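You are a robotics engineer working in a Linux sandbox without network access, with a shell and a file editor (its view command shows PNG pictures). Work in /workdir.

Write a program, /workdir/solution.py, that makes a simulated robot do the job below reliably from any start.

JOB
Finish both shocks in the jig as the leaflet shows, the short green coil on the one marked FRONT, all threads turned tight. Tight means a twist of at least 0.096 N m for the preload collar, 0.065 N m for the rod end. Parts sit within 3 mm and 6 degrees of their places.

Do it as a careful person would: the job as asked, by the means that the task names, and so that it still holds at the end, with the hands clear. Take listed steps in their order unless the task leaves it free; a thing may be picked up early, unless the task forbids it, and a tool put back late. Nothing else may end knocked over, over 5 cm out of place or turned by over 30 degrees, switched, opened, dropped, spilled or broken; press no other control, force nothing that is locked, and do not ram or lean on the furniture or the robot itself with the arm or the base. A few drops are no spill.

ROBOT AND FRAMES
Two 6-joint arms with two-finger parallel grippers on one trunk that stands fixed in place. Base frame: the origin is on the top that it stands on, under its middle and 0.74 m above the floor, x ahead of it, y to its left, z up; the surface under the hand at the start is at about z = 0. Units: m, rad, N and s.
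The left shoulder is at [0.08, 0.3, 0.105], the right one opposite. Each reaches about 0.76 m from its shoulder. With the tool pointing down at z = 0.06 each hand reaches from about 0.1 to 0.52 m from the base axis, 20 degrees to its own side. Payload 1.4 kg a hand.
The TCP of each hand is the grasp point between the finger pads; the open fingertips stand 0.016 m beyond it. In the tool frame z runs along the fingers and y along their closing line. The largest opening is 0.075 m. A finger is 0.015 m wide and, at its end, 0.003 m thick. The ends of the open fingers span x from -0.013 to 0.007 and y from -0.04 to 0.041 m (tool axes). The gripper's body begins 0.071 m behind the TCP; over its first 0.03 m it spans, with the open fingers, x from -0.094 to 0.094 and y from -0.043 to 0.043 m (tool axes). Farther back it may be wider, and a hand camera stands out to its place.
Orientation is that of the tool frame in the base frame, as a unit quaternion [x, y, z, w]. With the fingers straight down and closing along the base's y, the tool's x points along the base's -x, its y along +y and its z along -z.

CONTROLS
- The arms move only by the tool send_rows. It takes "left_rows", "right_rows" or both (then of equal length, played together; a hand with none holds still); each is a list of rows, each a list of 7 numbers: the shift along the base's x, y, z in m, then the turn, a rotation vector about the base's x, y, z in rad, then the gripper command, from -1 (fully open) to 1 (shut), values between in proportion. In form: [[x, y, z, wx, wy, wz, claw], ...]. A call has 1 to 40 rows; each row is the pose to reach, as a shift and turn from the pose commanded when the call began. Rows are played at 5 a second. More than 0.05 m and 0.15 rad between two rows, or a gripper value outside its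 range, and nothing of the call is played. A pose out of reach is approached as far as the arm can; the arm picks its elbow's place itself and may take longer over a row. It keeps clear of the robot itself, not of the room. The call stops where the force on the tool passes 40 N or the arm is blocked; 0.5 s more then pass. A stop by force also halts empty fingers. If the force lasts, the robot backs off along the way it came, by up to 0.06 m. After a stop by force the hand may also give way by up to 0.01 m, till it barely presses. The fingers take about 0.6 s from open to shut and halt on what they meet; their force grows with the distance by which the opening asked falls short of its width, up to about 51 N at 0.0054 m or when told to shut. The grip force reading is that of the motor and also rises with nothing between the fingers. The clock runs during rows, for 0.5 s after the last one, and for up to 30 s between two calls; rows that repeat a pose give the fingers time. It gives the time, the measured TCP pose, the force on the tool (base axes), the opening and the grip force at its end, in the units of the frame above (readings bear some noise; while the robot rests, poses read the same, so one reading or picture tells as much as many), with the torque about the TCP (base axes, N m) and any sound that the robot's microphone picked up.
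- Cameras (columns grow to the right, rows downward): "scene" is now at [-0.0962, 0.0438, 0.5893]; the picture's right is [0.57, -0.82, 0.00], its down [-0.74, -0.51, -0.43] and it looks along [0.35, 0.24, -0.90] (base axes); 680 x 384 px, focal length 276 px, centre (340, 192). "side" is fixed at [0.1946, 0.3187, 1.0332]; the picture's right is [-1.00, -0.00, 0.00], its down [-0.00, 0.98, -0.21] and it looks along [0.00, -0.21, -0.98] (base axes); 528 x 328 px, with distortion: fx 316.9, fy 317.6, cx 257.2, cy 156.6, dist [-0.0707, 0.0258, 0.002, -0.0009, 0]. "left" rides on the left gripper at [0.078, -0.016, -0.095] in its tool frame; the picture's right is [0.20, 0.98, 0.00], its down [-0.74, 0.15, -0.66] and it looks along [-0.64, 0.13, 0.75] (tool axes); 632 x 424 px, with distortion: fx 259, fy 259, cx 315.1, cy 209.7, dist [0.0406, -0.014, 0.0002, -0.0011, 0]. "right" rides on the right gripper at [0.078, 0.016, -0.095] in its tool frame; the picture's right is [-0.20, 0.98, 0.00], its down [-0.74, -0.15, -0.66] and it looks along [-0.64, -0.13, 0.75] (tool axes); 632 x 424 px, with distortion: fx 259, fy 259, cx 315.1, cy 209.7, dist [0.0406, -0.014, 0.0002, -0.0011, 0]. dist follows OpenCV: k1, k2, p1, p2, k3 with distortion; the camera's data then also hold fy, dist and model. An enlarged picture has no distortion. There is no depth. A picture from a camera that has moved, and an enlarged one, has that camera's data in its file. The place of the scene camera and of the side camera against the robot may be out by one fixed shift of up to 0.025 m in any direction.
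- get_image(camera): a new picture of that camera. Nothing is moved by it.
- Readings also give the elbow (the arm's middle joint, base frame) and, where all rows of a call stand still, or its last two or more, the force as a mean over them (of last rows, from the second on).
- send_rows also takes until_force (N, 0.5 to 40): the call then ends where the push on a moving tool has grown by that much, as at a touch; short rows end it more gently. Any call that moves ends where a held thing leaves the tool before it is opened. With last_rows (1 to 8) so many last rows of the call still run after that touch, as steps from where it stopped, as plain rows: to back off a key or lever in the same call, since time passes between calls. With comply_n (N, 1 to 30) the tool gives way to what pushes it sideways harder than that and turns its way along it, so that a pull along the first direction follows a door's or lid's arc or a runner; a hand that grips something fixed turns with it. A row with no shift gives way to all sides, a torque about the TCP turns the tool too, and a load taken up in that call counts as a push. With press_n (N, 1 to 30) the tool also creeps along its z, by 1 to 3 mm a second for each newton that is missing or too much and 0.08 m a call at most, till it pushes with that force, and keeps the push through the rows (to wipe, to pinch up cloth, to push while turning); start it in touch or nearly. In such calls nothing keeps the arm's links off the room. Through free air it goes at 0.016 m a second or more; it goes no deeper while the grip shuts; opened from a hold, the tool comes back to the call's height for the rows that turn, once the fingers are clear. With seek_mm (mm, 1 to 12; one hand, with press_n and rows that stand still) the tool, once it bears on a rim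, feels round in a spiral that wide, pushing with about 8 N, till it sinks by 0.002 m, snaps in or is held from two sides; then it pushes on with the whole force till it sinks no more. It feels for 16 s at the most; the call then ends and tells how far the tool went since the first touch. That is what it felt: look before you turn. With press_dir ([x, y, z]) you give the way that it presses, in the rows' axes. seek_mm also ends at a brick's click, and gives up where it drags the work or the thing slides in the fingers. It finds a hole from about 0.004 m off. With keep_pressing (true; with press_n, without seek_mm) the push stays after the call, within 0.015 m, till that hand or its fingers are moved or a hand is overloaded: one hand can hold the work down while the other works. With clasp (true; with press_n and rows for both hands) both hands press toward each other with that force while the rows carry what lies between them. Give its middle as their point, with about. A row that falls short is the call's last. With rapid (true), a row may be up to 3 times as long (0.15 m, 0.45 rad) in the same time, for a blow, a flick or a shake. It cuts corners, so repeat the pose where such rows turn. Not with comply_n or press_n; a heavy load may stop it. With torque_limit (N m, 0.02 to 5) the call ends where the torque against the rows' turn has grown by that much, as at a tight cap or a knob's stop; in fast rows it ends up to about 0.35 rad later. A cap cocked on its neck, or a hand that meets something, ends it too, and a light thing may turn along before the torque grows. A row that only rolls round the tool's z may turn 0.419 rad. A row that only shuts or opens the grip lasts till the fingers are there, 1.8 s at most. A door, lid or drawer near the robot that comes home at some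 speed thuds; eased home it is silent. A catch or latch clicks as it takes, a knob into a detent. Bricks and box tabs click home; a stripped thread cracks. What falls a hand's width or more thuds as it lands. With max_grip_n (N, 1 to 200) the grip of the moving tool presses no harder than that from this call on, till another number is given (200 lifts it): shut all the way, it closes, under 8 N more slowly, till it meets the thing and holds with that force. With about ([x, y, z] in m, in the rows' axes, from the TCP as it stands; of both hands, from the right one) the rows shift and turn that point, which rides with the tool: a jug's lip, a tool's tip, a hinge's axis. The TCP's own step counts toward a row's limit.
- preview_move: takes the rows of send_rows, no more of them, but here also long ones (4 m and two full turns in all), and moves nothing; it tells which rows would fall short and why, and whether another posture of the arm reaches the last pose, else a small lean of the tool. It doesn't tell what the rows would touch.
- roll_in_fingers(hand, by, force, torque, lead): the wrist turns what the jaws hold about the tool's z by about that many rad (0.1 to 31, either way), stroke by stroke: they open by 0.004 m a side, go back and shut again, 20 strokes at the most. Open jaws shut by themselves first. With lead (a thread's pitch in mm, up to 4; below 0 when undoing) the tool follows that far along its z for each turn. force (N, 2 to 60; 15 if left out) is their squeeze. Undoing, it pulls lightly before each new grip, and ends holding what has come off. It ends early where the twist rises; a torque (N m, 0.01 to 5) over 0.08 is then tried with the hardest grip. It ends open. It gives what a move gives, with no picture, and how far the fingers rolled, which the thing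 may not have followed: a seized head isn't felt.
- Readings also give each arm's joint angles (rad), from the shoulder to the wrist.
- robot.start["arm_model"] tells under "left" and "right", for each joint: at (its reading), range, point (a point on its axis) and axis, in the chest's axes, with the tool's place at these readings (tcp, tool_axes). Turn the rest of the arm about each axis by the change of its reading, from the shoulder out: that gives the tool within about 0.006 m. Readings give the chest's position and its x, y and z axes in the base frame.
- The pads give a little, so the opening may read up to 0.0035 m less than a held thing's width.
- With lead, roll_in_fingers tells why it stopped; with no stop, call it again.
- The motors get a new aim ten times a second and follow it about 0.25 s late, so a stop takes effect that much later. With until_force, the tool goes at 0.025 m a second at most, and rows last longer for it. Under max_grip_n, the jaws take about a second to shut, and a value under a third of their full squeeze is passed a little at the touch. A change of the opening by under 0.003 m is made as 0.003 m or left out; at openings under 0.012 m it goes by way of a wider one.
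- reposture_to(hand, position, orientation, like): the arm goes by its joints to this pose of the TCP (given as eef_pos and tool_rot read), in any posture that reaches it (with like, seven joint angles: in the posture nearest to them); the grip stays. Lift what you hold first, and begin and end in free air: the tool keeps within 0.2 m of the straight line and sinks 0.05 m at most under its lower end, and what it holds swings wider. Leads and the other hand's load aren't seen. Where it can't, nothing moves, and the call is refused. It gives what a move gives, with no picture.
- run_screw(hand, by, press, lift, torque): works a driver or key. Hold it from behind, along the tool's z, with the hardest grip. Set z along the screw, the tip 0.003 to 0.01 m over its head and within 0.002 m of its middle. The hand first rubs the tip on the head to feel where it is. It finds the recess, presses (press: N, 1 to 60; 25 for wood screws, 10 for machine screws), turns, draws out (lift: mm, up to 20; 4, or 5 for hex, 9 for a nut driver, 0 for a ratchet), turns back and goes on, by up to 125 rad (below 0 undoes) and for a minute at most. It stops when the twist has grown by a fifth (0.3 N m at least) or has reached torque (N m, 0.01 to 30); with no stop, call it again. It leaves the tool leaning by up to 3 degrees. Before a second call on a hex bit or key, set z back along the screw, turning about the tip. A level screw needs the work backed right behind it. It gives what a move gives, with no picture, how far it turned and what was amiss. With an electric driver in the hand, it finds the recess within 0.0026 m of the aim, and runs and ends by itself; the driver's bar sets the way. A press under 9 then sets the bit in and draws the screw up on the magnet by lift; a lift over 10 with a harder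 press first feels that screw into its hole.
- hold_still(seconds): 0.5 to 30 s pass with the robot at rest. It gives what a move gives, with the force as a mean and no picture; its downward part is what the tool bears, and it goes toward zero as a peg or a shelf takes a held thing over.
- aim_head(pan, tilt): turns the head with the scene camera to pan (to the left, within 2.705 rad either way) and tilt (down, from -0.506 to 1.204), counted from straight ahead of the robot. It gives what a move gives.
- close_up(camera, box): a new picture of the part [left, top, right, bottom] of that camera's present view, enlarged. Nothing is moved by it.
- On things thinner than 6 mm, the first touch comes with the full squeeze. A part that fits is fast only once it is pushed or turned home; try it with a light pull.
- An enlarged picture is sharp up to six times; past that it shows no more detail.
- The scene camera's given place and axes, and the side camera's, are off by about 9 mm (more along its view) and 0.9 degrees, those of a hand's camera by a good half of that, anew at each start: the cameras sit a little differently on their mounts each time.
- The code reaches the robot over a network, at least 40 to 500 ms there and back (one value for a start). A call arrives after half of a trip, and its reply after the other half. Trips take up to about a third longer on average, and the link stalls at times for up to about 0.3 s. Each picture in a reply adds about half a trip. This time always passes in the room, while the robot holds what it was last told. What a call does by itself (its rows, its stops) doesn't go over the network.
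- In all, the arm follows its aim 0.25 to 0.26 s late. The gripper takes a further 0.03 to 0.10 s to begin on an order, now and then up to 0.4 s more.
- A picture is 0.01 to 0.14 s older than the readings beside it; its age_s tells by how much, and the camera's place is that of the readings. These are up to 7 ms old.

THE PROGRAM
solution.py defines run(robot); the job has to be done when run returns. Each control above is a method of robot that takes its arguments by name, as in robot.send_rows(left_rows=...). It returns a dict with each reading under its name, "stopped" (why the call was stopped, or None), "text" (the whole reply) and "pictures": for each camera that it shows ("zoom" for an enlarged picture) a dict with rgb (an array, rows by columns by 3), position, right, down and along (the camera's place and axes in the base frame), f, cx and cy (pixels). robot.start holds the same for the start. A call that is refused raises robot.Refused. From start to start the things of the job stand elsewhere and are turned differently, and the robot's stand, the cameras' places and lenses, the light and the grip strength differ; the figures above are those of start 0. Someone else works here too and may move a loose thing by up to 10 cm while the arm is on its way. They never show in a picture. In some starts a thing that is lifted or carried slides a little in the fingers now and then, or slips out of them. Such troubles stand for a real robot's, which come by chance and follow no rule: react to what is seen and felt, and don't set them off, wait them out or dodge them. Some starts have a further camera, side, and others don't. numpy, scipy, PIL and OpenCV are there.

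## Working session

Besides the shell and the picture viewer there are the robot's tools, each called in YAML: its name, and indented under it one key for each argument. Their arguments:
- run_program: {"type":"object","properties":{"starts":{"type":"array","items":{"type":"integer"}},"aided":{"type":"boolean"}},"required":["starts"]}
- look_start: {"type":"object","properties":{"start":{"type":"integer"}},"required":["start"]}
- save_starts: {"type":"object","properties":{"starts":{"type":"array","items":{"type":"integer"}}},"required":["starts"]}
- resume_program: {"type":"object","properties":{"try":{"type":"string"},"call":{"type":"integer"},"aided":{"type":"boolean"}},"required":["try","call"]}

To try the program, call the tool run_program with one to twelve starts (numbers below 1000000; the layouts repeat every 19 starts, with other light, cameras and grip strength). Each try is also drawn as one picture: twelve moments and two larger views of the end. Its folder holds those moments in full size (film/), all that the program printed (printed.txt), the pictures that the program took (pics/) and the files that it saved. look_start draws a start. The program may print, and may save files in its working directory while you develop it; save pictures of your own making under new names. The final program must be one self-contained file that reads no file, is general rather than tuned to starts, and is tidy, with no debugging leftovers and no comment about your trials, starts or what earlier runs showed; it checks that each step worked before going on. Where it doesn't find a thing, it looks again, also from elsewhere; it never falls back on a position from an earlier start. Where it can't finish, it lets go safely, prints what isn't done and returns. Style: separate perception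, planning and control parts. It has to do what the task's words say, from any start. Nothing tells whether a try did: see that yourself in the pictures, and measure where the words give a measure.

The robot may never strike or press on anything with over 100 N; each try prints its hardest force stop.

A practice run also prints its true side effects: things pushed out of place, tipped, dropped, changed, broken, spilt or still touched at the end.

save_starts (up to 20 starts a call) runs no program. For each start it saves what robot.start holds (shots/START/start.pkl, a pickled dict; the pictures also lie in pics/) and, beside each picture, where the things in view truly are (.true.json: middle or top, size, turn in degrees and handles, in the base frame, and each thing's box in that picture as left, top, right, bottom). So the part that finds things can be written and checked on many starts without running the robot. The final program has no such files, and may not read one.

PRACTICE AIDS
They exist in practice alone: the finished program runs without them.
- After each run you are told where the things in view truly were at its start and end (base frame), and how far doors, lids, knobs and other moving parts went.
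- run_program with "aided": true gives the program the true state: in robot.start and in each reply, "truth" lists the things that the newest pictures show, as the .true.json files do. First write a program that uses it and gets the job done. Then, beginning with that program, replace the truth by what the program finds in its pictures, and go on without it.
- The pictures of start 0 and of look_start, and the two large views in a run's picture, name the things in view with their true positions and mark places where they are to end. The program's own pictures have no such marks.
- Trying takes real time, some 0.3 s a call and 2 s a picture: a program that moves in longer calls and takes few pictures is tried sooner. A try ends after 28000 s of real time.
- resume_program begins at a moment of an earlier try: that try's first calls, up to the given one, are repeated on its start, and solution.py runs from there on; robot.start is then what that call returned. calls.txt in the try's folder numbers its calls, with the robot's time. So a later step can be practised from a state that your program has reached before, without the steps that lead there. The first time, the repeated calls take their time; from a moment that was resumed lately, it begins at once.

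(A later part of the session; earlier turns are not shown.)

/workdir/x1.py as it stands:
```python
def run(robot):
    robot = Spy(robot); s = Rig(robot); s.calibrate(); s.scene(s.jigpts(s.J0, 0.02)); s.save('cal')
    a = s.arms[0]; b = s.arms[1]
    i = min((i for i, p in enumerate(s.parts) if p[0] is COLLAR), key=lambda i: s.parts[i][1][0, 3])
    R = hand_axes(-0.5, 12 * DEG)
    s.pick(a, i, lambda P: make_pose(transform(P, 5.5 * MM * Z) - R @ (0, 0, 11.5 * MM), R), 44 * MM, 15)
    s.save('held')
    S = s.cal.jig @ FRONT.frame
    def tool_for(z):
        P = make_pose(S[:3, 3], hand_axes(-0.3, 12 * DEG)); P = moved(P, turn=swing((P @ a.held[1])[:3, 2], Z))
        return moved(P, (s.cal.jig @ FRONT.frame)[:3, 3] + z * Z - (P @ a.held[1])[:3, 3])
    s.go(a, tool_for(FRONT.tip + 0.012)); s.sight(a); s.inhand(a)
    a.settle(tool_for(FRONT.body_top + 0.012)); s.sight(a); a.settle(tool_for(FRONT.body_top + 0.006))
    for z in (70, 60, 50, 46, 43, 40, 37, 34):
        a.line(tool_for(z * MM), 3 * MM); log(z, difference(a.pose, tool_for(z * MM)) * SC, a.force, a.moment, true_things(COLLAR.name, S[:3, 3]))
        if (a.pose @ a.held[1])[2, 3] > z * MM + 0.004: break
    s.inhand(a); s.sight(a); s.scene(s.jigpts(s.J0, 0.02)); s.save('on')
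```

run_program:
  starts: [1]
  aided: true

```text
start 1: the program crashed; ended at 29 s after 23 calls; force stops 0; side effects: none; picture: runs/007_start1/film.png
truly, at the start (base frame, m): short green coil middle [0.377, -0.14, 0.042], turned -88.0 degrees; spring cup middle [0.195, -0.195, 0.006], turned 68.0 degrees; long orange coil middle [0.23, 0.157, 0.05], turned -105.0 degrees; spring cup middle [0.301, -0.079, 0.013], turned -127.0 degrees; preload collar middle [0.359, 0.075, 0.005], turned 161.0 degrees; rod end middle [0.254, -0.021, 0.006], turned 89.0 degrees; preload collar middle [0.203, 0.018, 0.005], turned -18.0 degrees; rod end middle [0.364, 0.125, 0.006], turned -104.0 degrees; stripped gear middle [0.309, -0.335, 0.02], turned -90.0 degrees; gear board middle [0.265, -0.335, 0.011], turned -90.0 degrees; peg board middle [0.34, -0.168, 0.01], turned -88.0 degrees; new gear middle [0.221, -0.335, 0.02], turned -90.0 degrees; mug middle [0.57, 0.4, 0.048], turned 130.0 degrees; leaflet middle [0.529, -0.5, 0.133], turned -90.0 degrees; leaflet middle [0.536, 0.049, 0.133], turned -94.0 degrees; peg board middle [0.187, 0.14, 0.01], turned -105.0 degrees
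truly, at the end (base frame, m): short green coil middle [0.377, -0.14, 0.042], turned -88.0 degrees; spring cup middle [0.195, -0.195, 0.006], turned 68.0 degrees; long orange coil middle [0.23, 0.157, 0.05], turned -105.0 degrees; spring cup middle [0.301, -0.079, 0.013], turned -127.0 degrees; preload collar middle [0.359, 0.075, 0.005], turned 161.0 degrees; rod end middle [0.254, -0.021, 0.006], turned 89.0 degrees; preload collar middle [0.203, 0.018, 0.005], turned -18.0 degrees; rod end middle [0.364, 0.125, 0.006], turned -104.0 degrees; stripped gear middle [0.309, -0.335, 0.02], turned -90.0 degrees; new gear middle [0.221, -0.335, 0.02], turned -90.0 degrees; gear board middle [0.265, -0.335, 0.011], turned -90.0 degrees; peg board middle [0.34, -0.168, 0.01], turned -88.0 degrees; peg board middle [0.187, 0.14, 0.01], turned -105.0 degrees; leaflet middle [0.529, -0.5, 0.133], turned -90.0 degrees; mug middle [0.57, 0.4, 0.048], turned 130.0 degrees; leaflet middle [0.536, 0.049, 0.133], turned -94.0 degrees
Traceback (most recent call last):
  File "solution.py", line 1020, in run
    robot = Spy(robot); s = Rig(robot); s.calibrate(); s.scene(s.jigpts(s.J0, 0.02)); s.save('cal')
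                                                                                      ~~~~~~^^^^^^^
  File "solution.py", line 1012, in save
    log('SAVE', name, Spy.n); pickle.dump((s, Spy.n), open(name + '.pkl', 'wb'))
                              ~~~~~~~~~~~^^^^^^^^^^^^^^^^^^^^^^^^^^^^^^^^^^^^^^^
_pickle.PicklingError: Can't pickle <class '<run_path>.Rig'>: import of module '<run_path>' failed
```

```bash
cd /workdir; cat $(ls -d runs/*|tail -1)/log.txt
```

```text
fingers 0.9023255813953488 [ 1.46 -8.02 -2.33 -0.05  0.16  0.24]
sight 5 left 0.80 150 [ -2.09 -22.62  13.39  -4.31  -0.99   3.27] tool [ 8.77  9.3  -8.67  4.32  0.98 -3.3 ]
fingers 0.8755102040816326 [ 1.55 -7.76 -2.47 -0.01  0.17  0.35]
sight 8 left 0.90 155 [ 4.18 -2.62  2.3  -0.06 -1.59 -0.75] tool [ 0.63  1.82 -1.08  0.18  1.58  0.67]
fingers 0.859481582537517 [ 1.43 -7.72 -2.43 -0.01  0.22  0.36]
sight 11 left 0.93 123 [-0.19  1.63  0.05  0.11 -0.    0.25] tool [-0.04 -0.81  0.06 -0.11 -0.07 -0.16]
left [0.   0.4  0.31 3.34 0.33 4.26 0.   0.04 0.03 0.32 0.86 0.  ] [289.64  10.92]
fingers 0.9372197309417041 [ 2.07  0.57 -7.36 -0.1  -0.25  0.01]
sight 15 right 0.84 132 [ 20.27 -12.46  -7.32  -3.02  -0.75   3.68] tool [-19.48   3.32   5.79   3.03   0.82  -3.55]
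fingers 0.9308943089430894 [ 2.25  0.71 -7.23 -0.07 -0.35  0.06]
sight 18 right 0.87 146 [-0.02  2.56  0.33  0.44 -0.02  0.36] tool [ 0.06 -1.16 -0.18 -0.39  0.07 -0.23]
fingers 0.9349593495934959 [ 2.22  0.63 -7.17 -0.09 -0.36  0.04]
sight 21 right 0.89 134 [ 1.72 -0.19 -0.9   0.08  0.08 -0.09] tool [-1.17  0.51  0.54  0.   -0.02  0.16]
right [ 1.04 -0.37 -0.33 -0.82 -0.78  3.09  0.    0.04  0.02  0.46  0.78  0.  ] [301.61  19.49]
scene 23
SAVE cal 23
```

```bash
cd /workdir && ls && wc -l src/*.py devtail.py xbase.py x1.py
```

```text
col.py
dev0.py
devtail.py
dv.py
e1.py
e2.py
e3.py
fits.pkl
kin.py
mk.sh
mont.py
pics
runs
shots
solution.py
src
start0
t1.py
t2.py
t3.py
t4.py
t5.py
t6.py
t7.py
t8.py
tab.py
v
x1.py
xbase.py
  169 src/a_geometry.py
  154 src/b_shapes.py
  169 src/c_vision.py
  110 src/d_calib.py
  124 src/f_plan.py
  170 src/h_arm.py
   34 devtail.py
   88 xbase.py
   17 x1.py
 1035 total
```

```bash
cd /workdir && cat src/a_geometry.py src/b_shapes.py
```

```text
"""Assemble two model-car shocks in a jig: collars, coils, spring cups, rod ends."""
import itertools

import cv2
import numpy as np
from scipy.optimize import least_squares
from scipy.spatial import ConvexHull
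from scipy.spatial.transform import Rotation

MM = 0.001
DEG = np.pi / 180
X, Y, Z = np.eye(3)

# =============================================================================
# Geometry: a pose is a 4 x 4 matrix
# =============================================================================


def norm(v):
    return float(np.sqrt(np.dot(v, v)))


def unit(v):
    return v / np.maximum(np.linalg.norm(v, axis=-1, keepdims=True), 1e-12)


def skew(v):
    return np.array([[0, -v[2], v[1]], [v[2], 0, -v[0]], [-v[1], v[0], 0]])


def rotation(vector):
    angle = norm(vector)
    if angle < 1e-12:
        return np.eye(3)
    k = skew(vector) / angle
    return np.eye(3) + np.sin(angle) * k + (1 - np.cos(angle)) * k @ k


def rotation_vector(matrix):
    axis = 0.5 * (matrix - matrix.T)[(2, 0, 1), (1, 2, 0)]
    sine, cosine = norm(axis), 0.5 * (np.trace(matrix[:3, :3]) - 1)
    if cosine < -0.99:
        return Rotation.from_matrix(matrix[:3, :3]).as_rotvec()
    return axis * (np.arctan2(sine, cosine) / sine if sine > 1e-9 else 1.0)


def swing(a, b):
    """The shortest rotation vector that takes direction a to direction b."""
    axis = np.cross(a, b)
    return unit(axis) * np.arctan2(norm(axis), np.dot(a, b))


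def make_pose(position=(0, 0, 0), turn=(0, 0, 0)):
    pose = np.eye(4)
    pose[:3, :3] = turn if np.ndim(turn) == 2 else rotation(turn)
    pose[:3, 3] = position
    return pose


def inverse(pose):
    return make_pose(-pose[:3, 3] @ pose[:3, :3], pose[:3, :3].T)


def transform(pose, points):
    return np.asarray(points) @ pose[:3, :3].T + pose[:3, 3]


def moved(pose, shift=(0, 0, 0), turn=(0, 0, 0), about=None):
    """The pose after a turn about a point (its own origin by default) and a shift."""
    about = pose[:3, 3] if about is None else about
    matrix = rotation(turn)
    return make_pose(about + matrix @ (pose[:3, 3] - about) + shift, matrix @ pose[:3, :3])


def difference(goal, pose):
    """The shift and turn, as six numbers, that take pose to goal."""
    return np.r_[goal[:3, 3] - pose[:3, 3], rotation_vector(goal[:3, :3] @ pose[:3, :3].T)]


def ramp(value, zero, one):
    return np.clip((value - zero) / (one - zero), 0, 1)


class Lathe:
    """A solid of revolution. Its outline runs counter-clockwise as (radius, height, material) in mm."""

    def __init__(self, *outline):
        self.outline = MM * np.array([corner[:2] for corner in outline], float)
        self.materials = np.array([corner[2] for corner in outline[:-1]])

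    def contours(self, eye, spacing):
        """Points and tangents along the rims and the silhouette lines."""
        points, tangents = [], []
        for radius, height in np.unique(self.outline, axis=0):
            if radius > 0:
                angle = np.linspace(0, 2 * np.pi, max(12, int(2 * np.pi * radius / spacing)), endpoint=False)
                points.append(np.c_[radius * np.cos(angle), radius * np.sin(angle), 0 * angle + height])
                tangents.append(np.c_[-np.sin(angle), np.cos(angle), 0 * angle])
        for (r0, z0), (r1, z1) in zip(self.outline, self.outline[1:]):
            cosine = (r0 + (r1 - r0) * (eye[2] - z0) / (z1 - z0)) / max(norm(eye[:2]), 1e-9) if z1 != z0 else 2
            for side in (-1, 1) if abs(cosine) < 1 else ():
                angle = np.arctan2(eye[1], eye[0]) + side * np.arccos(cosine)
                out = np.array([np.cos(angle), np.sin(angle), 0])
                line, tangent = sample_line(r0 * out + z0 * Z, r1 * out + z1 * Z, spacing)
                points.append(line)
                tangents.append(tangent)
        return np.vstack(points), np.vstack(tangents)

    def cast(self, eye, rays):
        """Distance and material of the first hit of each ray."""
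        (r0, z0), (r1, z1) = self.outline[:-1].T[..., None], self.outline[1:].T[..., None]
        flat = z1 == z0
        slope = (r1 - r0) / np.where(flat, 1, z1 - z0)
        base, gain = r0 + slope * (eye[2] - z0), slope * rays[:, 2]
        across, along = (rays[:, :2] ** 2).sum(1), rays[:, :2] @ eye[:2]
        a, b, c = across - gain ** 2, along - base * gain, eye[:2] @ eye[:2] - base ** 2
        with np.errstate(invalid="ignore", divide="ignore"):
            t = (z0 - eye[2]) / rays[:, 2]
            radius = np.sqrt(eye[:2] @ eye[:2] + 2 * t * along + t * t * across)
            depth = np.where(flat & (t > 0) & ((radius - r0) * (radius - r1) <= 0), t, np.inf)
            for side in (-1, 1):
                t = (side * np.sqrt(b * b - a * c) - b) / a
                height = eye[2] + t * rays[:, 2]
                depth = np.where(~flat & (t > 0) & ((height - z0) * (height - z1) <= 0) & (t < depth), t, depth)
        return depth.min(0), self.materials[depth.argmin(0)]


class Block:
    """The convex hull of corners given in mm."""

    def __init__(self, corners, material):
        self.corners = MM * np.array(corners, float)
        self.material = material
        hull = ConvexHull(self.corners)
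        self.planes = np.unique(hull.equations.round(9), axis=0)
        self.edges = [np.intersect1d(hull.simplices[i], hull.simplices[j])
                      for i, others in enumerate(hull.neighbors) for j in others
                      if i < j and hull.equations[i, :3] @ hull.equations[j, :3] < 0.995]

    def contours(self, eye, spacing):
        lines = [sample_line(*self.corners[edge], spacing) for edge in self.edges]
        return np.vstack([line for line, _ in lines]), np.vstack([tangent for _, tangent in lines])

    def cast(self, eye, rays):
        slope = rays @ self.planes[:, :3].T
        t = -(self.planes[:, :3] @ eye + self.planes[:, 3]) / np.where(slope == 0, 1e-12, slope)
        enter, leave = np.where(slope < 0, t, 0).max(1), np.where(slope >= 0, t, np.inf).min(1)
        return np.where(enter < leave, enter, np.inf), np.full(len(rays), self.material)


def sample_line(start, end, spacing):
    count = max(1, int(norm(end - start) / spacing))
    share = (np.arange(count)[:, None] + 0.5) / count
    return start + share * (end - start), np.tile(unit(end - start), (count, 1))


def placed(shape, pose):
    """A shape is a list of (solid, pose); this gives it in the frame that pose is given in."""
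    return [(solid, pose @ own) for solid, own in shape]


def cast(shape, eye, rays):
    depth, material = np.full(len(rays), np.inf), np.zeros(len(rays), int)
    for solid, pose in shape:
        distance, kind = solid.cast((eye - pose[:3, 3]) @ pose[:3, :3], rays @ pose[:3, :3])
        nearer = distance < depth
        depth[nearer], material[nearer] = distance[nearer], kind[nearer]
    return depth, material


# =============================================================================
# The shapes of the kit and of the fingers
# =============================================================================

NOTHING, METAL, WOOD, WHITE, BRASS, BLACK, GREEN, ORANGE, BLUE, RED = range(10)
ORIGIN = np.eye(4)
CAP_TOP = 32 * MM


def box_shape(half_x, half_y, height, material):
    corners = itertools.product((-half_x, half_x), (-half_y, half_y), (0, height))
    return [(Block(list(corners), material), ORIGIN)]


class Shock:
    """One of the two shock bodies, with its measures in the jig's frame."""

    def __init__(self, name, y, body_top, tip):
        self.name, self.body_top, self.tip = name, body_top * MM, tip * MM
        self.frame = make_pose((0, y * MM, 0))
        self.solid = Lathe((0, 24, BLUE), (12.77, 24, BLUE), (12.77, 31.05, BLUE), (11.9, 31.95, BLUE),
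                           (9.8, 31.95, BRASS), (9.8, body_top, BRASS), (6.46, body_top + 3, BLACK),
                           (6.46, body_top + 7.95, BLACK), (2.85, body_top + 11.7, BLACK), (2, body_top + 11.7, METAL),
                           (2, tip - 0.7, METAL), (1.3, tip, METAL), (0, tip))


FRONT, REAR = SHOCKS = Shock("FRONT", 42.1, 75.9, 125.1), Shock("REAR", -42.1, 89.9, 141.0)
JIG = box_shape(23.55, 71.7, 24, METAL) + [(shock.solid, shock.frame) for shock in SHOCKS]
BOARD = box_shape(50, 61.9, 8, WOOD)


class Kind:
    """A kind of loose part. Its frame lies in its lower face, with z up its axis as it is mounted."""

    def __init__(self, name, material, radius, height, shape):
        self.name, self.material, self.shape = name, material, shape
        self.radius, self.height = radius * MM, height * MM


def coil_kind(name, material, height):
    outline = Lathe((0, 0, material), (13, 0, material), (13, height, material), (0, height))
    return Kind(name, material, 13, height, [(outline, ORIGIN)])


COLLAR = Kind("preload collar", RED, 15, 9, [(Lathe(
    (11, 0.3, RED), (14.5, 0.3, RED), (14.85, 0.6, RED), (14.85, 8.5, RED), (14.5, 8.8, RED), (10, 8.8, RED),
    (10, 2, RED), (11, 0.3)), ORIGIN)])
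GREEN_COIL = coil_kind("short green coil", GREEN, 68)
ORANGE_COIL = coil_kind("long orange coil", ORANGE, 84)
CUP = Kind("spring cup", WHITE, 14, 12, [(Lathe(
    (2.2, 0, WHITE), (9, 0, WHITE), (9, 4, WHITE), (13.95, 4, WHITE), (13.95, 9.2, WHITE), (2.2, 12, METAL),
    (2.2, 0)), ORIGIN)])
ROD_END = Kind("rod end", BLACK, 7, 28, [
    (Lathe((0, 0, BLACK), (5.8, 0, BLACK), (5.8, 10.2, BLACK), (3.35, 15.5, BLACK), (0, 15.5)), ORIGIN),
    (Lathe((0, -4.5, BRASS), (3.1, -4.5, BRASS), (3.1, -4.3, BLACK), (5.5, -4.3, BLACK), (6.95, -2.9, BLACK),
           (6.95, 2.9, BLACK), (5.5, 4.3, BLACK), (3.1, 4.3, BRASS), (3.1, 4.5, BRASS), (0, 4.5)),
     make_pose((0, 0, 20.7 * MM), (np.pi / 2, 0, 0)))])
COILS = (GREEN_COIL, ORANGE_COIL)

MAX_GAP = 75 * MM
FINGERTIP = 16 * MM
FINGER_SECTIONS = np.array([  # z, the ends in x, and the inner and outer face in y, in mm
    (16, -5, 7, 0, 2.8), (-11.3, -28.9, 7.1, 0.76, 7.66), (-56, -62.1, 7.4, 3.57, 26.2)])
FINGER_BLOCKS = [
    (Block([(x, side * y, z) for z, *ends in pair for x in ends[:2] for y in ends[2:]], BLACK), side)
    for side in (-1, 1) for pair in zip(FINGER_SECTIONS, FINGER_SECTIONS[1:])]
PALM = [(Block([(x, y, z) for x, z in ((10, -56), (-38, -24), (-100, -24), (-100, -80), (10, -80))
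                for y in (-90, 90)], METAL), ORIGIN)]


def finger_shape(gap):
    return [(block, make_pose((0, side * gap / 2, 0))) for block, side in FINGER_BLOCKS]


# =============================================================================
# The arm's kinematics
# =============================================================================

JOINTS = [0, 1, 3, 4, 5, 6]


def axis_rotations(axis, angles):
    k = skew(axis)
    return np.eye(3) + np.sin(angles)[..., None, None] * k + (1 - np.cos(angles))[..., None, None] * (k @ k)


class Kinematics:
    """Closed-form kinematics: azimuth, three pitch joints, a sideways joint and a roll."""

    def __init__(self, model, chest):
        points, axes = np.array(model["point"])[JOINTS] + chest, np.array(model["axis"])[JOINTS]
        tool = make_pose(model["tcp"] + chest, Rotation.from_matrix(np.transpose(model["tool_axes"])).as_matrix())
        wrist = points[4] + axes[4] * ((points[5] - points[4]) @ axes[4])
        self.base = np.r_[points[0, :2], points[1, 2]]
        self.reach_offset = norm((points[1] - points[0])[:2])
        self.lengths = np.linalg.norm(np.diff([*points[1:4], wrist], axis=0), axis=1)
        self.tool_offset = (tool[:3, 3] - wrist) @ tool[:3, :3]
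        joints = self.joints(tool)
        signs = np.sign((self.links(joints)[2] * axes).sum(1))
        limits = joints + signs * (np.array(model["range"])[JOINTS].T - np.array(model["at"])[JOINTS])
        self.lower, self.upper = limits.min(0), limits.max(0)

    def links(self, q):
        """The tool's pose, and a point and the direction of each joint's axis; q may be a stack."""
        pitches = np.cumsum(q[..., 1:4], axis=-1)
        plane = axis_rotations(Z, q[..., 0])
        out, across = plane[..., 0], plane[..., 1]
        points = [self.base + 0 * out, self.base + self.reach_offset * out]
        for i, length in enumerate(self.lengths):
            pitch = pitches[..., i, None]
            points.append(points[-1] + length * (np.sin(pitch) * out + np.cos(pitch) * Z))
        wrist = plane @ axis_rotations(Y, pitches[..., 2]) @ axis_rotations(X, q[..., 4])
        tool = np.zeros((*q.shape[:-1], 4, 4))
        tool[..., :3, :3] = wrist @ axis_rotations(Z, q[..., 5])
        tool[..., :3, 3] = points[-1] + tool[..., :3, :3] @ self.tool_offset
        tool[..., 3, 3] = 1
        axes = [Z + 0 * out, across, across, across, wrist[..., 0], wrist[..., 2]]
        return tool, np.stack(points + points[-1:], -2), np.stack(axes, -2)

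    def pose(self, q):
        return self.links(q)[0]

    def jacobian(self, q, about):
        _, points, axes = self.links(q)
        return np.c_[np.cross(axes, about - points), axes].T

    def joints(self, tool):
        """The joint angles for a pose or a stack of poses; NaN where it is out of reach."""
        wrist = tool[..., :3, 3] - tool[..., :3, :3] @ self.tool_offset - self.base
        azimuth = np.arctan2(wrist[..., 1], wrist[..., 0])
        local = axis_rotations(Z, -azimuth) @ tool[..., :3, :3]
        pitch = np.arctan2(local[..., 0, 2], local[..., 2, 2]) % (2 * np.pi)
        upper_arm, forearm, hand = self.lengths
        out = np.hypot(wrist[..., 0], wrist[..., 1]) - self.reach_offset - hand * np.sin(pitch)
        up = wrist[..., 2] - hand * np.cos(pitch)
        with np.errstate(invalid="ignore"):
            elbow = np.arccos((out ** 2 + up ** 2 - upper_arm ** 2 - forearm ** 2) / (2 * upper_arm * forearm))
            sideways = -np.arcsin(local[..., 1, 2])
        shoulder = np.arctan2(out, up) - np.arctan2(forearm * np.sin(elbow), upper_arm + forearm * np.cos(elbow))
        roll = np.arctan2(local[..., 1, 0], local[..., 1, 1])
        return np.stack([azimuth, shoulder, elbow, pitch - shoulder - elbow, sideways, roll], -1)

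    def margin(self, q):
        """How far the joints are from their ends and from the stretched elbow and wrist; -1 if out of reach."""
        keep_off = np.array([0, 0, 0.3, 0, 0.15, 0])
        return np.nan_to_num(np.minimum(q - self.lower - keep_off, self.upper - keep_off - q).min(-1), nan=-1)


def hand_axes(heading, pitch=0.0, lean=0.0):
    """Tool axes with the camera behind the fingers as seen along heading; pitch lifts the fingers forward."""
    return axis_rotations(Z, np.asarray(heading)) @ axis_rotations(X, np.asarray(lean)) @ axis_rotations(
        Y, np.pi - np.asarray(pitch))
```

```bash
cd /workdir && cat src/c_vision.py src/d_calib.py src/f_plan.py
```

```text
# =============================================================================
# Perception: pictures, colours and fitting of known shapes to edges
# =============================================================================


class View:
    """An undistorted picture, scaled so that the table's grey is (1, 1, 1), and its camera's pose."""

    def __init__(self, picture, pose, grey):
        self.rgb = (picture["rgb"] / grey).astype(np.float32)
        self.focal = picture["f"]
        self.centre = np.array([picture["cx"], picture["cy"]]) - 0.5
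        self.size = np.array(self.rgb.shape[1::-1])
        self.pose = pose
        self.hidden = []

    @property
    def eye(self):
        return self.pose[:3, 3]

    def project(self, points):
        local = (points - self.eye) @ self.pose[:3, :3]
        return self.focal * local[..., :2] / np.maximum(local[..., 2:], 1e-6) + self.centre

    def rays(self, pixels):
        flat = (np.asarray(pixels) - self.centre) / self.focal
        return unit(flat @ self.pose[:3, :2].T + self.pose[:3, 2])

    def on_level(self, pixels, height):
        rays = self.rays(pixels)
        return self.eye + rays * (height - self.eye[2]) / np.minimum(rays[..., 2:], -1e-3)

    def contains(self, pixels, border=0):
        return ((pixels >= border) & (pixels <= self.size - 1 - border)).all(-1)

    def sample(self, pixels, image=None):
        pixels = np.asarray(pixels, np.float32)
        grid = pixels if pixels.ndim == 3 else pixels[None]
        values = cv2.remap(self.rgb if image is None else image, grid, None, cv2.INTER_LINEAR,
                           borderMode=cv2.BORDER_REPLICATE)
        return values if pixels.ndim == 3 else values[0]


HUES = {  # hue, its half width, and the saturations at which likeness is 0 and 1
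    BLUE: (216, 22, 0.25, 0.7),
    RED: (0, 10, 0.3, 0.65),
    BRASS: (39, 14, 0.1, 0.35),
    GREEN: (127, 32, 0.12, 0.4),
    ORANGE: (22, 6, 0.3, 0.65),
    WOOD: (33, 7, 0.25, 0.45),
}


def likeness(material, rgb):
    """How much each colour of an image looks like the material: 0 not at all, 1 or more fully."""
    hue, saturation, value = np.moveaxis(cv2.cvtColor(np.ascontiguousarray(rgb), cv2.COLOR_RGB2HSV), -1, 0)
    if material == BLACK:
        return np.maximum(np.log(0.95 / (value + 0.03)) / 0.7 - 5 * np.maximum(saturation * value - 0.05, 0), 0)
    if material == WHITE:
        return np.maximum(1.6 * (value - 0.45) - 3 * np.maximum(saturation - 0.15, 0), 0)
    if material == METAL:
        return ramp(saturation, 0.4, 0.2)
    centre, width, dull, full = HUES[material]
    off = np.abs((hue - centre + 180) % 360 - 180)
    return (ramp(off, 1.5 * width, width) * ramp(value, 0.06, 0.15)
            * np.clip((saturation - dull) / (full - dull), 0, 1.3))


def visible_edges(view, shape, others, spacing):
    """Contour points of the shape at which the material changes, as (points, normals, materials).

    The normals lie in the picture and point away from the material that is named.
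    """
    points, tangents = [], []
    for solid, pose in shape:
        own_points, own_tangents = solid.contours((view.eye - pose[:3, 3]) @ pose[:3, :3], spacing)
        points.append(transform(pose, own_points))
        tangents.append(own_tangents @ pose[:3, :3].T)
    points, tangents = np.vstack(points), np.vstack(tangents)
    inside = view.contains(view.project(points), 4)
    points, tangents = points[inside], tangents[inside]
    pixels = view.project(points)
    normals = unit(view.project(points + 0.1 * MM * tangents) - pixels) @ np.array([[0, 1], [-1, 0]])
    rays = view.rays(np.vstack([pixels + step * normals for step in (-0.3, 0.3, -2.5, 2.5)]))
    depth, kind = (a.reshape(4, -1) for a in cast(shape, view.eye, rays))
    other_depth, other_kind = (a.reshape(4, -1) for a in cast(others, view.eye, rays))
    own = depth < other_depth
    kind = np.where(own, kind, other_kind)
    distance = np.linalg.norm(points - view.eye, axis=1)
    keep = ((depth[:2].max(0) > distance - 0.7 * MM) & (other_depth.min(0) > distance - 4 * MM) & own[:2].any(0)
            & (kind[0] != kind[1]) & (kind[0] == kind[2]) & (kind[1] == kind[3]))
    first = own[0] * kind[0] > own[1] * kind[1]
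    return points[keep], np.where(first[:, None], normals, -normals)[keep], np.where(first, *kind[:2])[keep]


def find_edges(view, pixels, normals, materials, reach):
    """Search along each normal for the material's edge; gives its offset and a weight from 0 to 1."""
    steps = np.arange(-reach - 4, reach + 5)
    strips = view.sample(pixels[:, None] + steps[None, :, None] * normals[:, None])
    beside = normals[:, None, ::-1] * (1, -1)
    for side in (-1, 1):
        strips += view.sample(pixels[:, None] + side * beside + steps[None, :, None] * normals[:, None])
    strips = cv2.GaussianBlur(strips / 3, (5, 1), 0.7)
    slope = np.linalg.norm(strips[:, 2:] - strips[:, :-2], axis=2)
    before, here, after = slope[:, 2:-4], slope[:, 3:-3], slope[:, 4:-2]
    quality = np.zeros_like(here)
    for material in np.unique(materials):
        rows = materials == material
        like = likeness(material, strips[rows])
        inner, outer = (like[:, 1:-7] + like[:, 2:-6]) / 2, (like[:, 6:-2] + like[:, 7:-1]) / 2
        contrast = 0.3 if material == METAL else ramp(inner - outer, 0.03, 0.35)
        quality[rows] = ramp(inner, 0.2, 0.7) * contrast
    quality *= (here >= before) & (here >= after)
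    quality *= ramp(here, 0.03, 0.12)
    best = (quality * here ** 0.3 * np.exp(-0.8 * (steps[4:-4] / reach) ** 2)).argmax(1)
    rows = np.arange(len(best))
    before, here, after = before[rows, best], here[rows, best], after[rows, best]
    offset = best - reach + np.clip(0.5 * (after - before) / np.maximum(2 * here - before - after, 1e-6), -0.5, 0.5)
    return offset, quality[rows, best]


def edge_jacobian(view, points, normals, origin):
    """How far each point moves along its normal in the picture for a shift and a turn about origin."""
    local = (points - view.eye) @ view.pose[:3, :3]
    slope = np.c_[normals, -(normals * local[:, :2]).sum(1) / local[:, 2]] * view.focal / local[:, 2:]
    slope = slope @ view.pose[:3, :3].T
    return np.c_[slope, np.cross(points - origin, slope)]


class Fit:
    """A fitted pose, the information matrix that the pictures gave, and the share of edges found."""

    def __init__(self, pose, information, support, count):
        self.pose, self.information, self.support, self.count = pose, information, support, count


def fit_shape(views, shape, pose, spread, others=(), reaches=(14, 8, 4, 3), expected=None):
    """Fit a shape's pose to the edges in the views.

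    spread holds the six standard deviations of the prior about expected (the starting pose by default).
    shape may be a function of the view.
    """
    expected = pose if expected is None else expected
    prior = np.diag(1 / np.square(spread))
    result = Fit(pose, np.zeros((6, 6)), 0.0, 0)
    for reach in reaches:
        rows = []
        for view in views:
            spacing = 5 * norm(pose[:3, 3] - view.eye) / view.focal
            solids = placed(shape(view) if callable(shape) else shape, pose)
            points, normals, materials = visible_edges(view, solids, [*others, *view.hidden], spacing)
            if len(points):
                offset, quality = find_edges(view, view.project(points), normals, materials, reach)
                rows.append(np.c_[edge_jacobian(view, points, normals, pose[:3, 3]), offset, quality, materials])
        if sum(map(len, rows)) < 8:
            return Fit(pose, np.zeros((6, 6)), 0.0, 0)
        rows = np.vstack(rows)
        jacobian, (offset, quality, materials) = rows[:, :6], rows[:, 6:].T
        step, pull = np.zeros(6), prior @ difference(expected, pose)
        for scale in np.geomspace(reach, max(0.6, reach / 8), 7):
            weight = quality / (1 + ((offset - jacobian @ step) / scale) ** 2) ** 2 / max(1.5, reach / 2) ** 2
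            information = jacobian.T * weight @ jacobian
            step = np.linalg.solve(information + prior, jacobian.T @ (weight * offset) + pull)
        pose = moved(pose, step[:3], step[3:])
        found = ((quality > 0.25) & (np.abs(offset - jacobian @ step) < 1.3))[materials != METAL]
        result = Fit(pose, information, found.sum() / max(len(found), 1), int(found.sum()))
    return result


# =============================================================================
# Perception: where the hands and their cameras truly are
# =============================================================================

LINK_MASSES = np.array([0, 1.4, 1.0, 0.47, 0.4, 0.7])


class HandModel:
    """One arm's errors: its camera's mount (6), its joints' zeros (6) and their sag under gravity (6)."""

    SPREAD = np.r_[[5 * MM] * 3, [0.4 * DEG] * 3, np.array([1, 1, 1, 2.5, 2.5, 2.5]) * DEG,
                   np.array([0.01, 0.08, 0.08, 0.4, 0.4, 0.01]) * DEG]
    EXPECTED = np.r_[np.zeros(12), np.array([0, 0.03, 0.03, 0.6, 0.9, 0]) * DEG]
    PLAY = np.array([1.5, 1.0, 1.0, 2.0, 2.5, 2.5]) / 1000

    def __init__(self, kinematics, mount):
        self.kinematics, self.nominal_mount = kinematics, mount
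        self.errors = self.EXPECTED.copy()
        self.play = np.zeros(6)

    @property
    def mount(self):
        return moved(self.nominal_mount, self.errors[:3], self.errors[3:6])

    def gravity_torques(self, q):
        tool, points, axes = self.kinematics.links(q)
        centres = np.vstack([(points[:4] + points[1:5]) / 2, points[4:] + np.outer((0.02, 0.07), tool[:3, 2])])
        levers = np.triu(np.tile(LINK_MASSES, (6, 1)))
        levers = levers @ centres - levers.sum(1)[:, None] * points
        return 9.81 * (axes[:, 1] * levers[:, 0] - axes[:, 0] * levers[:, 1])

    def offsets(self, q):
        """The true joint angles less the read ones."""
        return self.errors[6:12] + self.errors[12:] * self.gravity_torques(q) + self.play

    def camera(self, q):
        return self.kinematics.pose(q + self.offsets(q)) @ self.mount

    def sensitivity(self, q, about):
        """The camera's shift (taken at the point about) and turn for a change in each of the errors."""
        true = q + self.offsets(q)
        tool, joints = self.kinematics.pose(true), self.kinematics.jacobian(true, about)
        axes, lever = tool[:3, :3], about - (tool @ self.mount)[:3, 3]
        mount = np.block([[axes, -skew(lever) @ axes], [0 * axes, axes]])
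        return np.c_[mount, joints, joints * self.gravity_torques(q)]


class Calibration:
    """Fits both arms' errors and the jig's place to every sighting of the jig and of the fingers."""

    def __init__(self, hands):
        self.hands = hands
        self.jig = None
        self.sightings = []
        self.mounts = {}

    def add_fingers(self, hand, fit):
        """fit is that of the fingers in the tool's frame, seen from the nominal mount."""
        mount = inverse(fit.pose) @ hand.nominal_mount
        to_origin = np.block([[np.eye(3), skew(mount[:3, 3])], [np.zeros((3, 3)), np.eye(3)]])
        hand.errors[:6] = difference(mount, hand.nominal_mount)
        self.mounts[hand] = hand.errors[:6].copy(), to_origin.T @ fit.information @ to_origin

    def add_jig(self, hand, q, camera, fit):
        if self.jig is None:
            self.jig = make_pose(fit.pose[:3, 3] * (1, 1, 0))
        noise = np.linalg.inv(fit.information + np.eye(6)) + np.diag([0.1 * MM] * 3 + [0.03 * DEG] * 3) ** 2
        self.sightings = [s for s in self.sightings if s[0] is not hand or np.abs(s[1] - q).max() > 0.05]
        self.sightings.append((hand, q, inverse(camera) @ fit.pose, noise))
        plays = [each.play for each in self.hands]
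        for each in self.hands:
            each.play = np.zeros(6)
        for _ in range(3 if len(self.sightings) < 10 else 1):
            self.improve()
        residual, slope, covariance = self.compare(*self.sightings[-1])
        for each, play in zip(self.hands, plays):
            each.play = play
        hand.play = hand.PLAY ** 2 * (slope[:, 6:12].T @ np.linalg.solve(covariance, residual))

    def compare(self, hand, q, seen, noise):
        slope = hand.sensitivity(q, self.jig[:3, 3])
        covariance = noise + slope[:, 6:12] * hand.PLAY ** 2 @ slope[:, 6:12].T
        return difference(self.jig, hand.camera(q) @ seen), slope, covariance

    def improve(self):
        """One Gauss-Newton step; the unknowns are the jig's x, y and heading, then each hand's errors."""
        size = len(HandModel.SPREAD)
        first = {hand: 3 + size * i for i, hand in enumerate(self.hands)}
        normal = np.diag(np.r_[1.0, 1.0, 1.0, np.tile(HandModel.SPREAD ** -2, len(self.hands))])
        gradient = normal @ np.concatenate([np.zeros(3)] + [hand.EXPECTED - hand.errors for hand in self.hands])
        for hand, (errors, information) in self.mounts.items():
            block = slice(first[hand], first[hand] + 6)
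            normal[block, block] += information
            gradient[block] += information @ (errors - hand.errors[:6])
        for hand, *sighting in self.sightings:
            residual, slope, covariance = self.compare(hand, *sighting)
            jacobian = np.zeros((6, len(normal)))
            jacobian[(0, 1, 5), (0, 1, 2)] = -1
            jacobian[:, first[hand]:first[hand] + size] = slope
            weight = np.linalg.inv(covariance)
            if len(self.sightings) >= 10:
                weight /= np.sqrt(1 + residual @ weight @ residual / 40)
            normal += jacobian.T @ weight @ jacobian
            gradient += jacobian.T @ weight @ residual
        step = np.linalg.solve(normal, gradient)
        self.jig = moved(self.jig, (*step[:2], 0), step[2] * Z)
        for hand in self.hands:
            hand.errors += step[first[hand]:first[hand] + size]


# =============================================================================
# Planning: clearance and free paths
# =============================================================================


class Setback(Exception):
    """A step did not work out; it may be tried again."""


class Obstacle:
    """A box, or with two half sizes a cylinder about its z axis. Its doubt is how far off it may be."""

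    def __init__(self, pose, half, owner=None, doubt=0.0):
        self.pose, self.half, self.owner, self.doubt = pose, np.array(half, float), owner, doubt

    def distance(self, points):
        local = np.abs((points - self.pose[:3, 3]) @ self.pose[:3, :3])
        if len(self.half) == 2:
            local = np.stack([np.hypot(local[..., 0], local[..., 1]), local[..., 2]], -1)
        beyond = local - self.half
        return np.sqrt((np.maximum(beyond, 0) ** 2).sum(-1)) + np.minimum(beyond.max(-1), 0) - self.doubt


def upright(frame, half, bottom, top, owner=None, doubt=0.0):
    """An obstacle along the z axis of frame; half is a radius, or the half sizes in x and y."""
    return Obstacle(frame @ make_pose((0, 0, (bottom + top) / 2)), np.r_[half, (top - bottom) / 2], owner, doubt)


def beam(start, end, radius):
    return upright(make_pose(start, swing(Z + 1e-6 * X, end - start)), radius, -radius, norm(end - start) + radius)


def finger_balls():
    """Balls (x, y, z, radius) that fill one finger, with y counted from its pad."""
    balls = []
    for z, back in ((14.5, -6), (11, -9), (7, -13), (2, -17), (-4, -23), (-11, -29), (-20, -37), (-31, -47),
                    (-44, -66), (-58, -102)):
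        inner, outer = (np.interp(-z, -FINGER_SECTIONS[:, 0], FINGER_SECTIONS[:, k]) for k in (3, 4))
        radius = (outer - inner) / 2
        for x in np.linspace(back + radius, 7 - radius, min(6, int((7 - back) / radius / 1.5))):
            balls.append((x, inner + radius, z, radius))
    return MM * np.array(balls)


FINGER_BALLS = finger_balls()
BODY_BALLS = MM * np.array(
    [(x, y, -82, 13) for x in (-82, -58, -33, -9) for y in (-32, -16, 0, 16, 32)]
    + [(-44, 0, z, 34) for z in (-110, -135, -160)] + [(-82, 0, -104, 19)]
    + [(x, 0, -127, 14) for x in (0, 20, 40, 60)] + [(93, y, -117, 20) for y in (-16, 16)])
LINK_RADII = (0.05, 0.06, 0.045)


def hand_balls(gap):
    finger = FINGER_BALLS + (0, gap / 2, 0, 0)
    return np.vstack([finger, finger * (1, -1, 1, 1), BODY_BALLS])


def part_balls(kind, pose):
    """Balls along the wall of a part that has this pose."""
    radius = 4 * MM
    angles = np.arange(8) * np.pi / 4
    centres = [((kind.radius - radius) * np.cos(a), (kind.radius - radius) * np.sin(a), z) for a in angles
               for z in np.linspace(radius, kind.height - radius, 1 + int(kind.height / (13 * MM)))]
    return np.c_[transform(pose, centres), np.full(len(centres), radius)]


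class Space:
    """The room that one arm has among the obstacles, with its hand made of the given balls."""

    def __init__(self, kinematics, obstacles, balls):
        self.kinematics, self.obstacles, self.balls = kinematics, obstacles, balls
        self.own_base = upright(make_pose(kinematics.base * (1, 1, 0)), 0.05, 0, 0.14)

    def clearance(self, q, table_allowance=0.0):
        """The least distance to anything, up to 5 cm, for each of a stack of joint angles."""
        tool, joints, axes = self.kinematics.links(q)
        hand = self.balls[:, :3] @ tool[:, :3, :3].transpose(0, 2, 1) + tool[:, None, :3, 3]
        links = [np.linspace(joints[:, i + 1], joints[:, i + 2], 5, axis=1)[:, 1:] for i in range(3)]
        motor = joints[:, 4:5] - 0.065 * axes[:, 4:5]
        points = np.concatenate([hand, *links, motor], axis=1)
        radii = np.r_[self.balls[:, 3], np.repeat(LINK_RADII, 4), 0.042]
        upper_arm = np.linalg.norm(hand[:, -len(BODY_BALLS):, None] - links[0][:, None], axis=-1).min(-1) - 0.035
        least = np.min([(points[..., 2] - radii).min(1) + table_allowance,
                        (self.own_base.distance(hand) - self.balls[:, 3]).min(1),
                        (upper_arm - BODY_BALLS[:, 3]).min(1), np.full(len(q), 0.05)], axis=0)
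        for obstacle in self.obstacles:
            extent = np.abs(obstacle.pose[:3, :3]) @ obstacle.half[[0, -2, -1]] + obstacle.doubt
            reach = extent + (radii + np.maximum(least, 0)[:, None])[..., None]
            rows, columns = np.nonzero((np.abs(points - obstacle.pose[:3, 3]) < reach).all(-1))
            np.minimum.at(least, rows, obstacle.distance(points[rows, columns]) - radii[columns])
        return least

    def is_free(self, corners, allowed):
        path = np.vstack([np.linspace(a, b, 2 + int(np.abs(b - a).max() / 0.03)) for a, b in zip(corners, corners[1:])])
        return all((self.clearance(part) >= allowed(part)).all() for part in (path[::5], path))

    def route(self, start, goal, wanted=22 * MM):
        """The corners of a free path in joint space; near its ends it may be as tight as they are."""
        at_ends = self.clearance(np.array([start, goal])) - 2 * MM

        def allowed(path):
            away = np.abs(path[:, None] - (start, goal)).max(-1)
            return np.minimum((at_ends + 0.04 * away).min(1), wanted)

        if self.is_free([start, goal], allowed):
            return [goal]
        random = np.random.default_rng(0)
        for scatter in (0.1, 0.3, 0.6):
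            routes = []
            for _ in range(60):
                shares = [(0, 1), (0,), (1,), (0.5,), (0, 0.5, 1)][random.integers(5)]
                lift = random.uniform(0, 0.25 + scatter, 3) * (-0.5, -0.8, 0.5)
                corners = [start + share * (goal - start) + np.r_[0, lift, 0, 0]
                           + random.normal(0, scatter * (1 if share == 0.5 else 0.3), 6) for share in shares]
                corners = np.clip(corners, self.kinematics.lower + 0.1, self.kinematics.upper - 0.1)
                if self.kinematics.margin(corners).min() > 0:
                    routes.append(np.array([start, *corners, goal]))
            for corners in sorted(routes, key=lambda c: np.linalg.norm(np.diff(c, axis=0), axis=1).sum()):
                if self.is_free(corners, allowed):
                    return list(corners[1:])
            wanted *= 0.7
        raise Setback("no free path")
```

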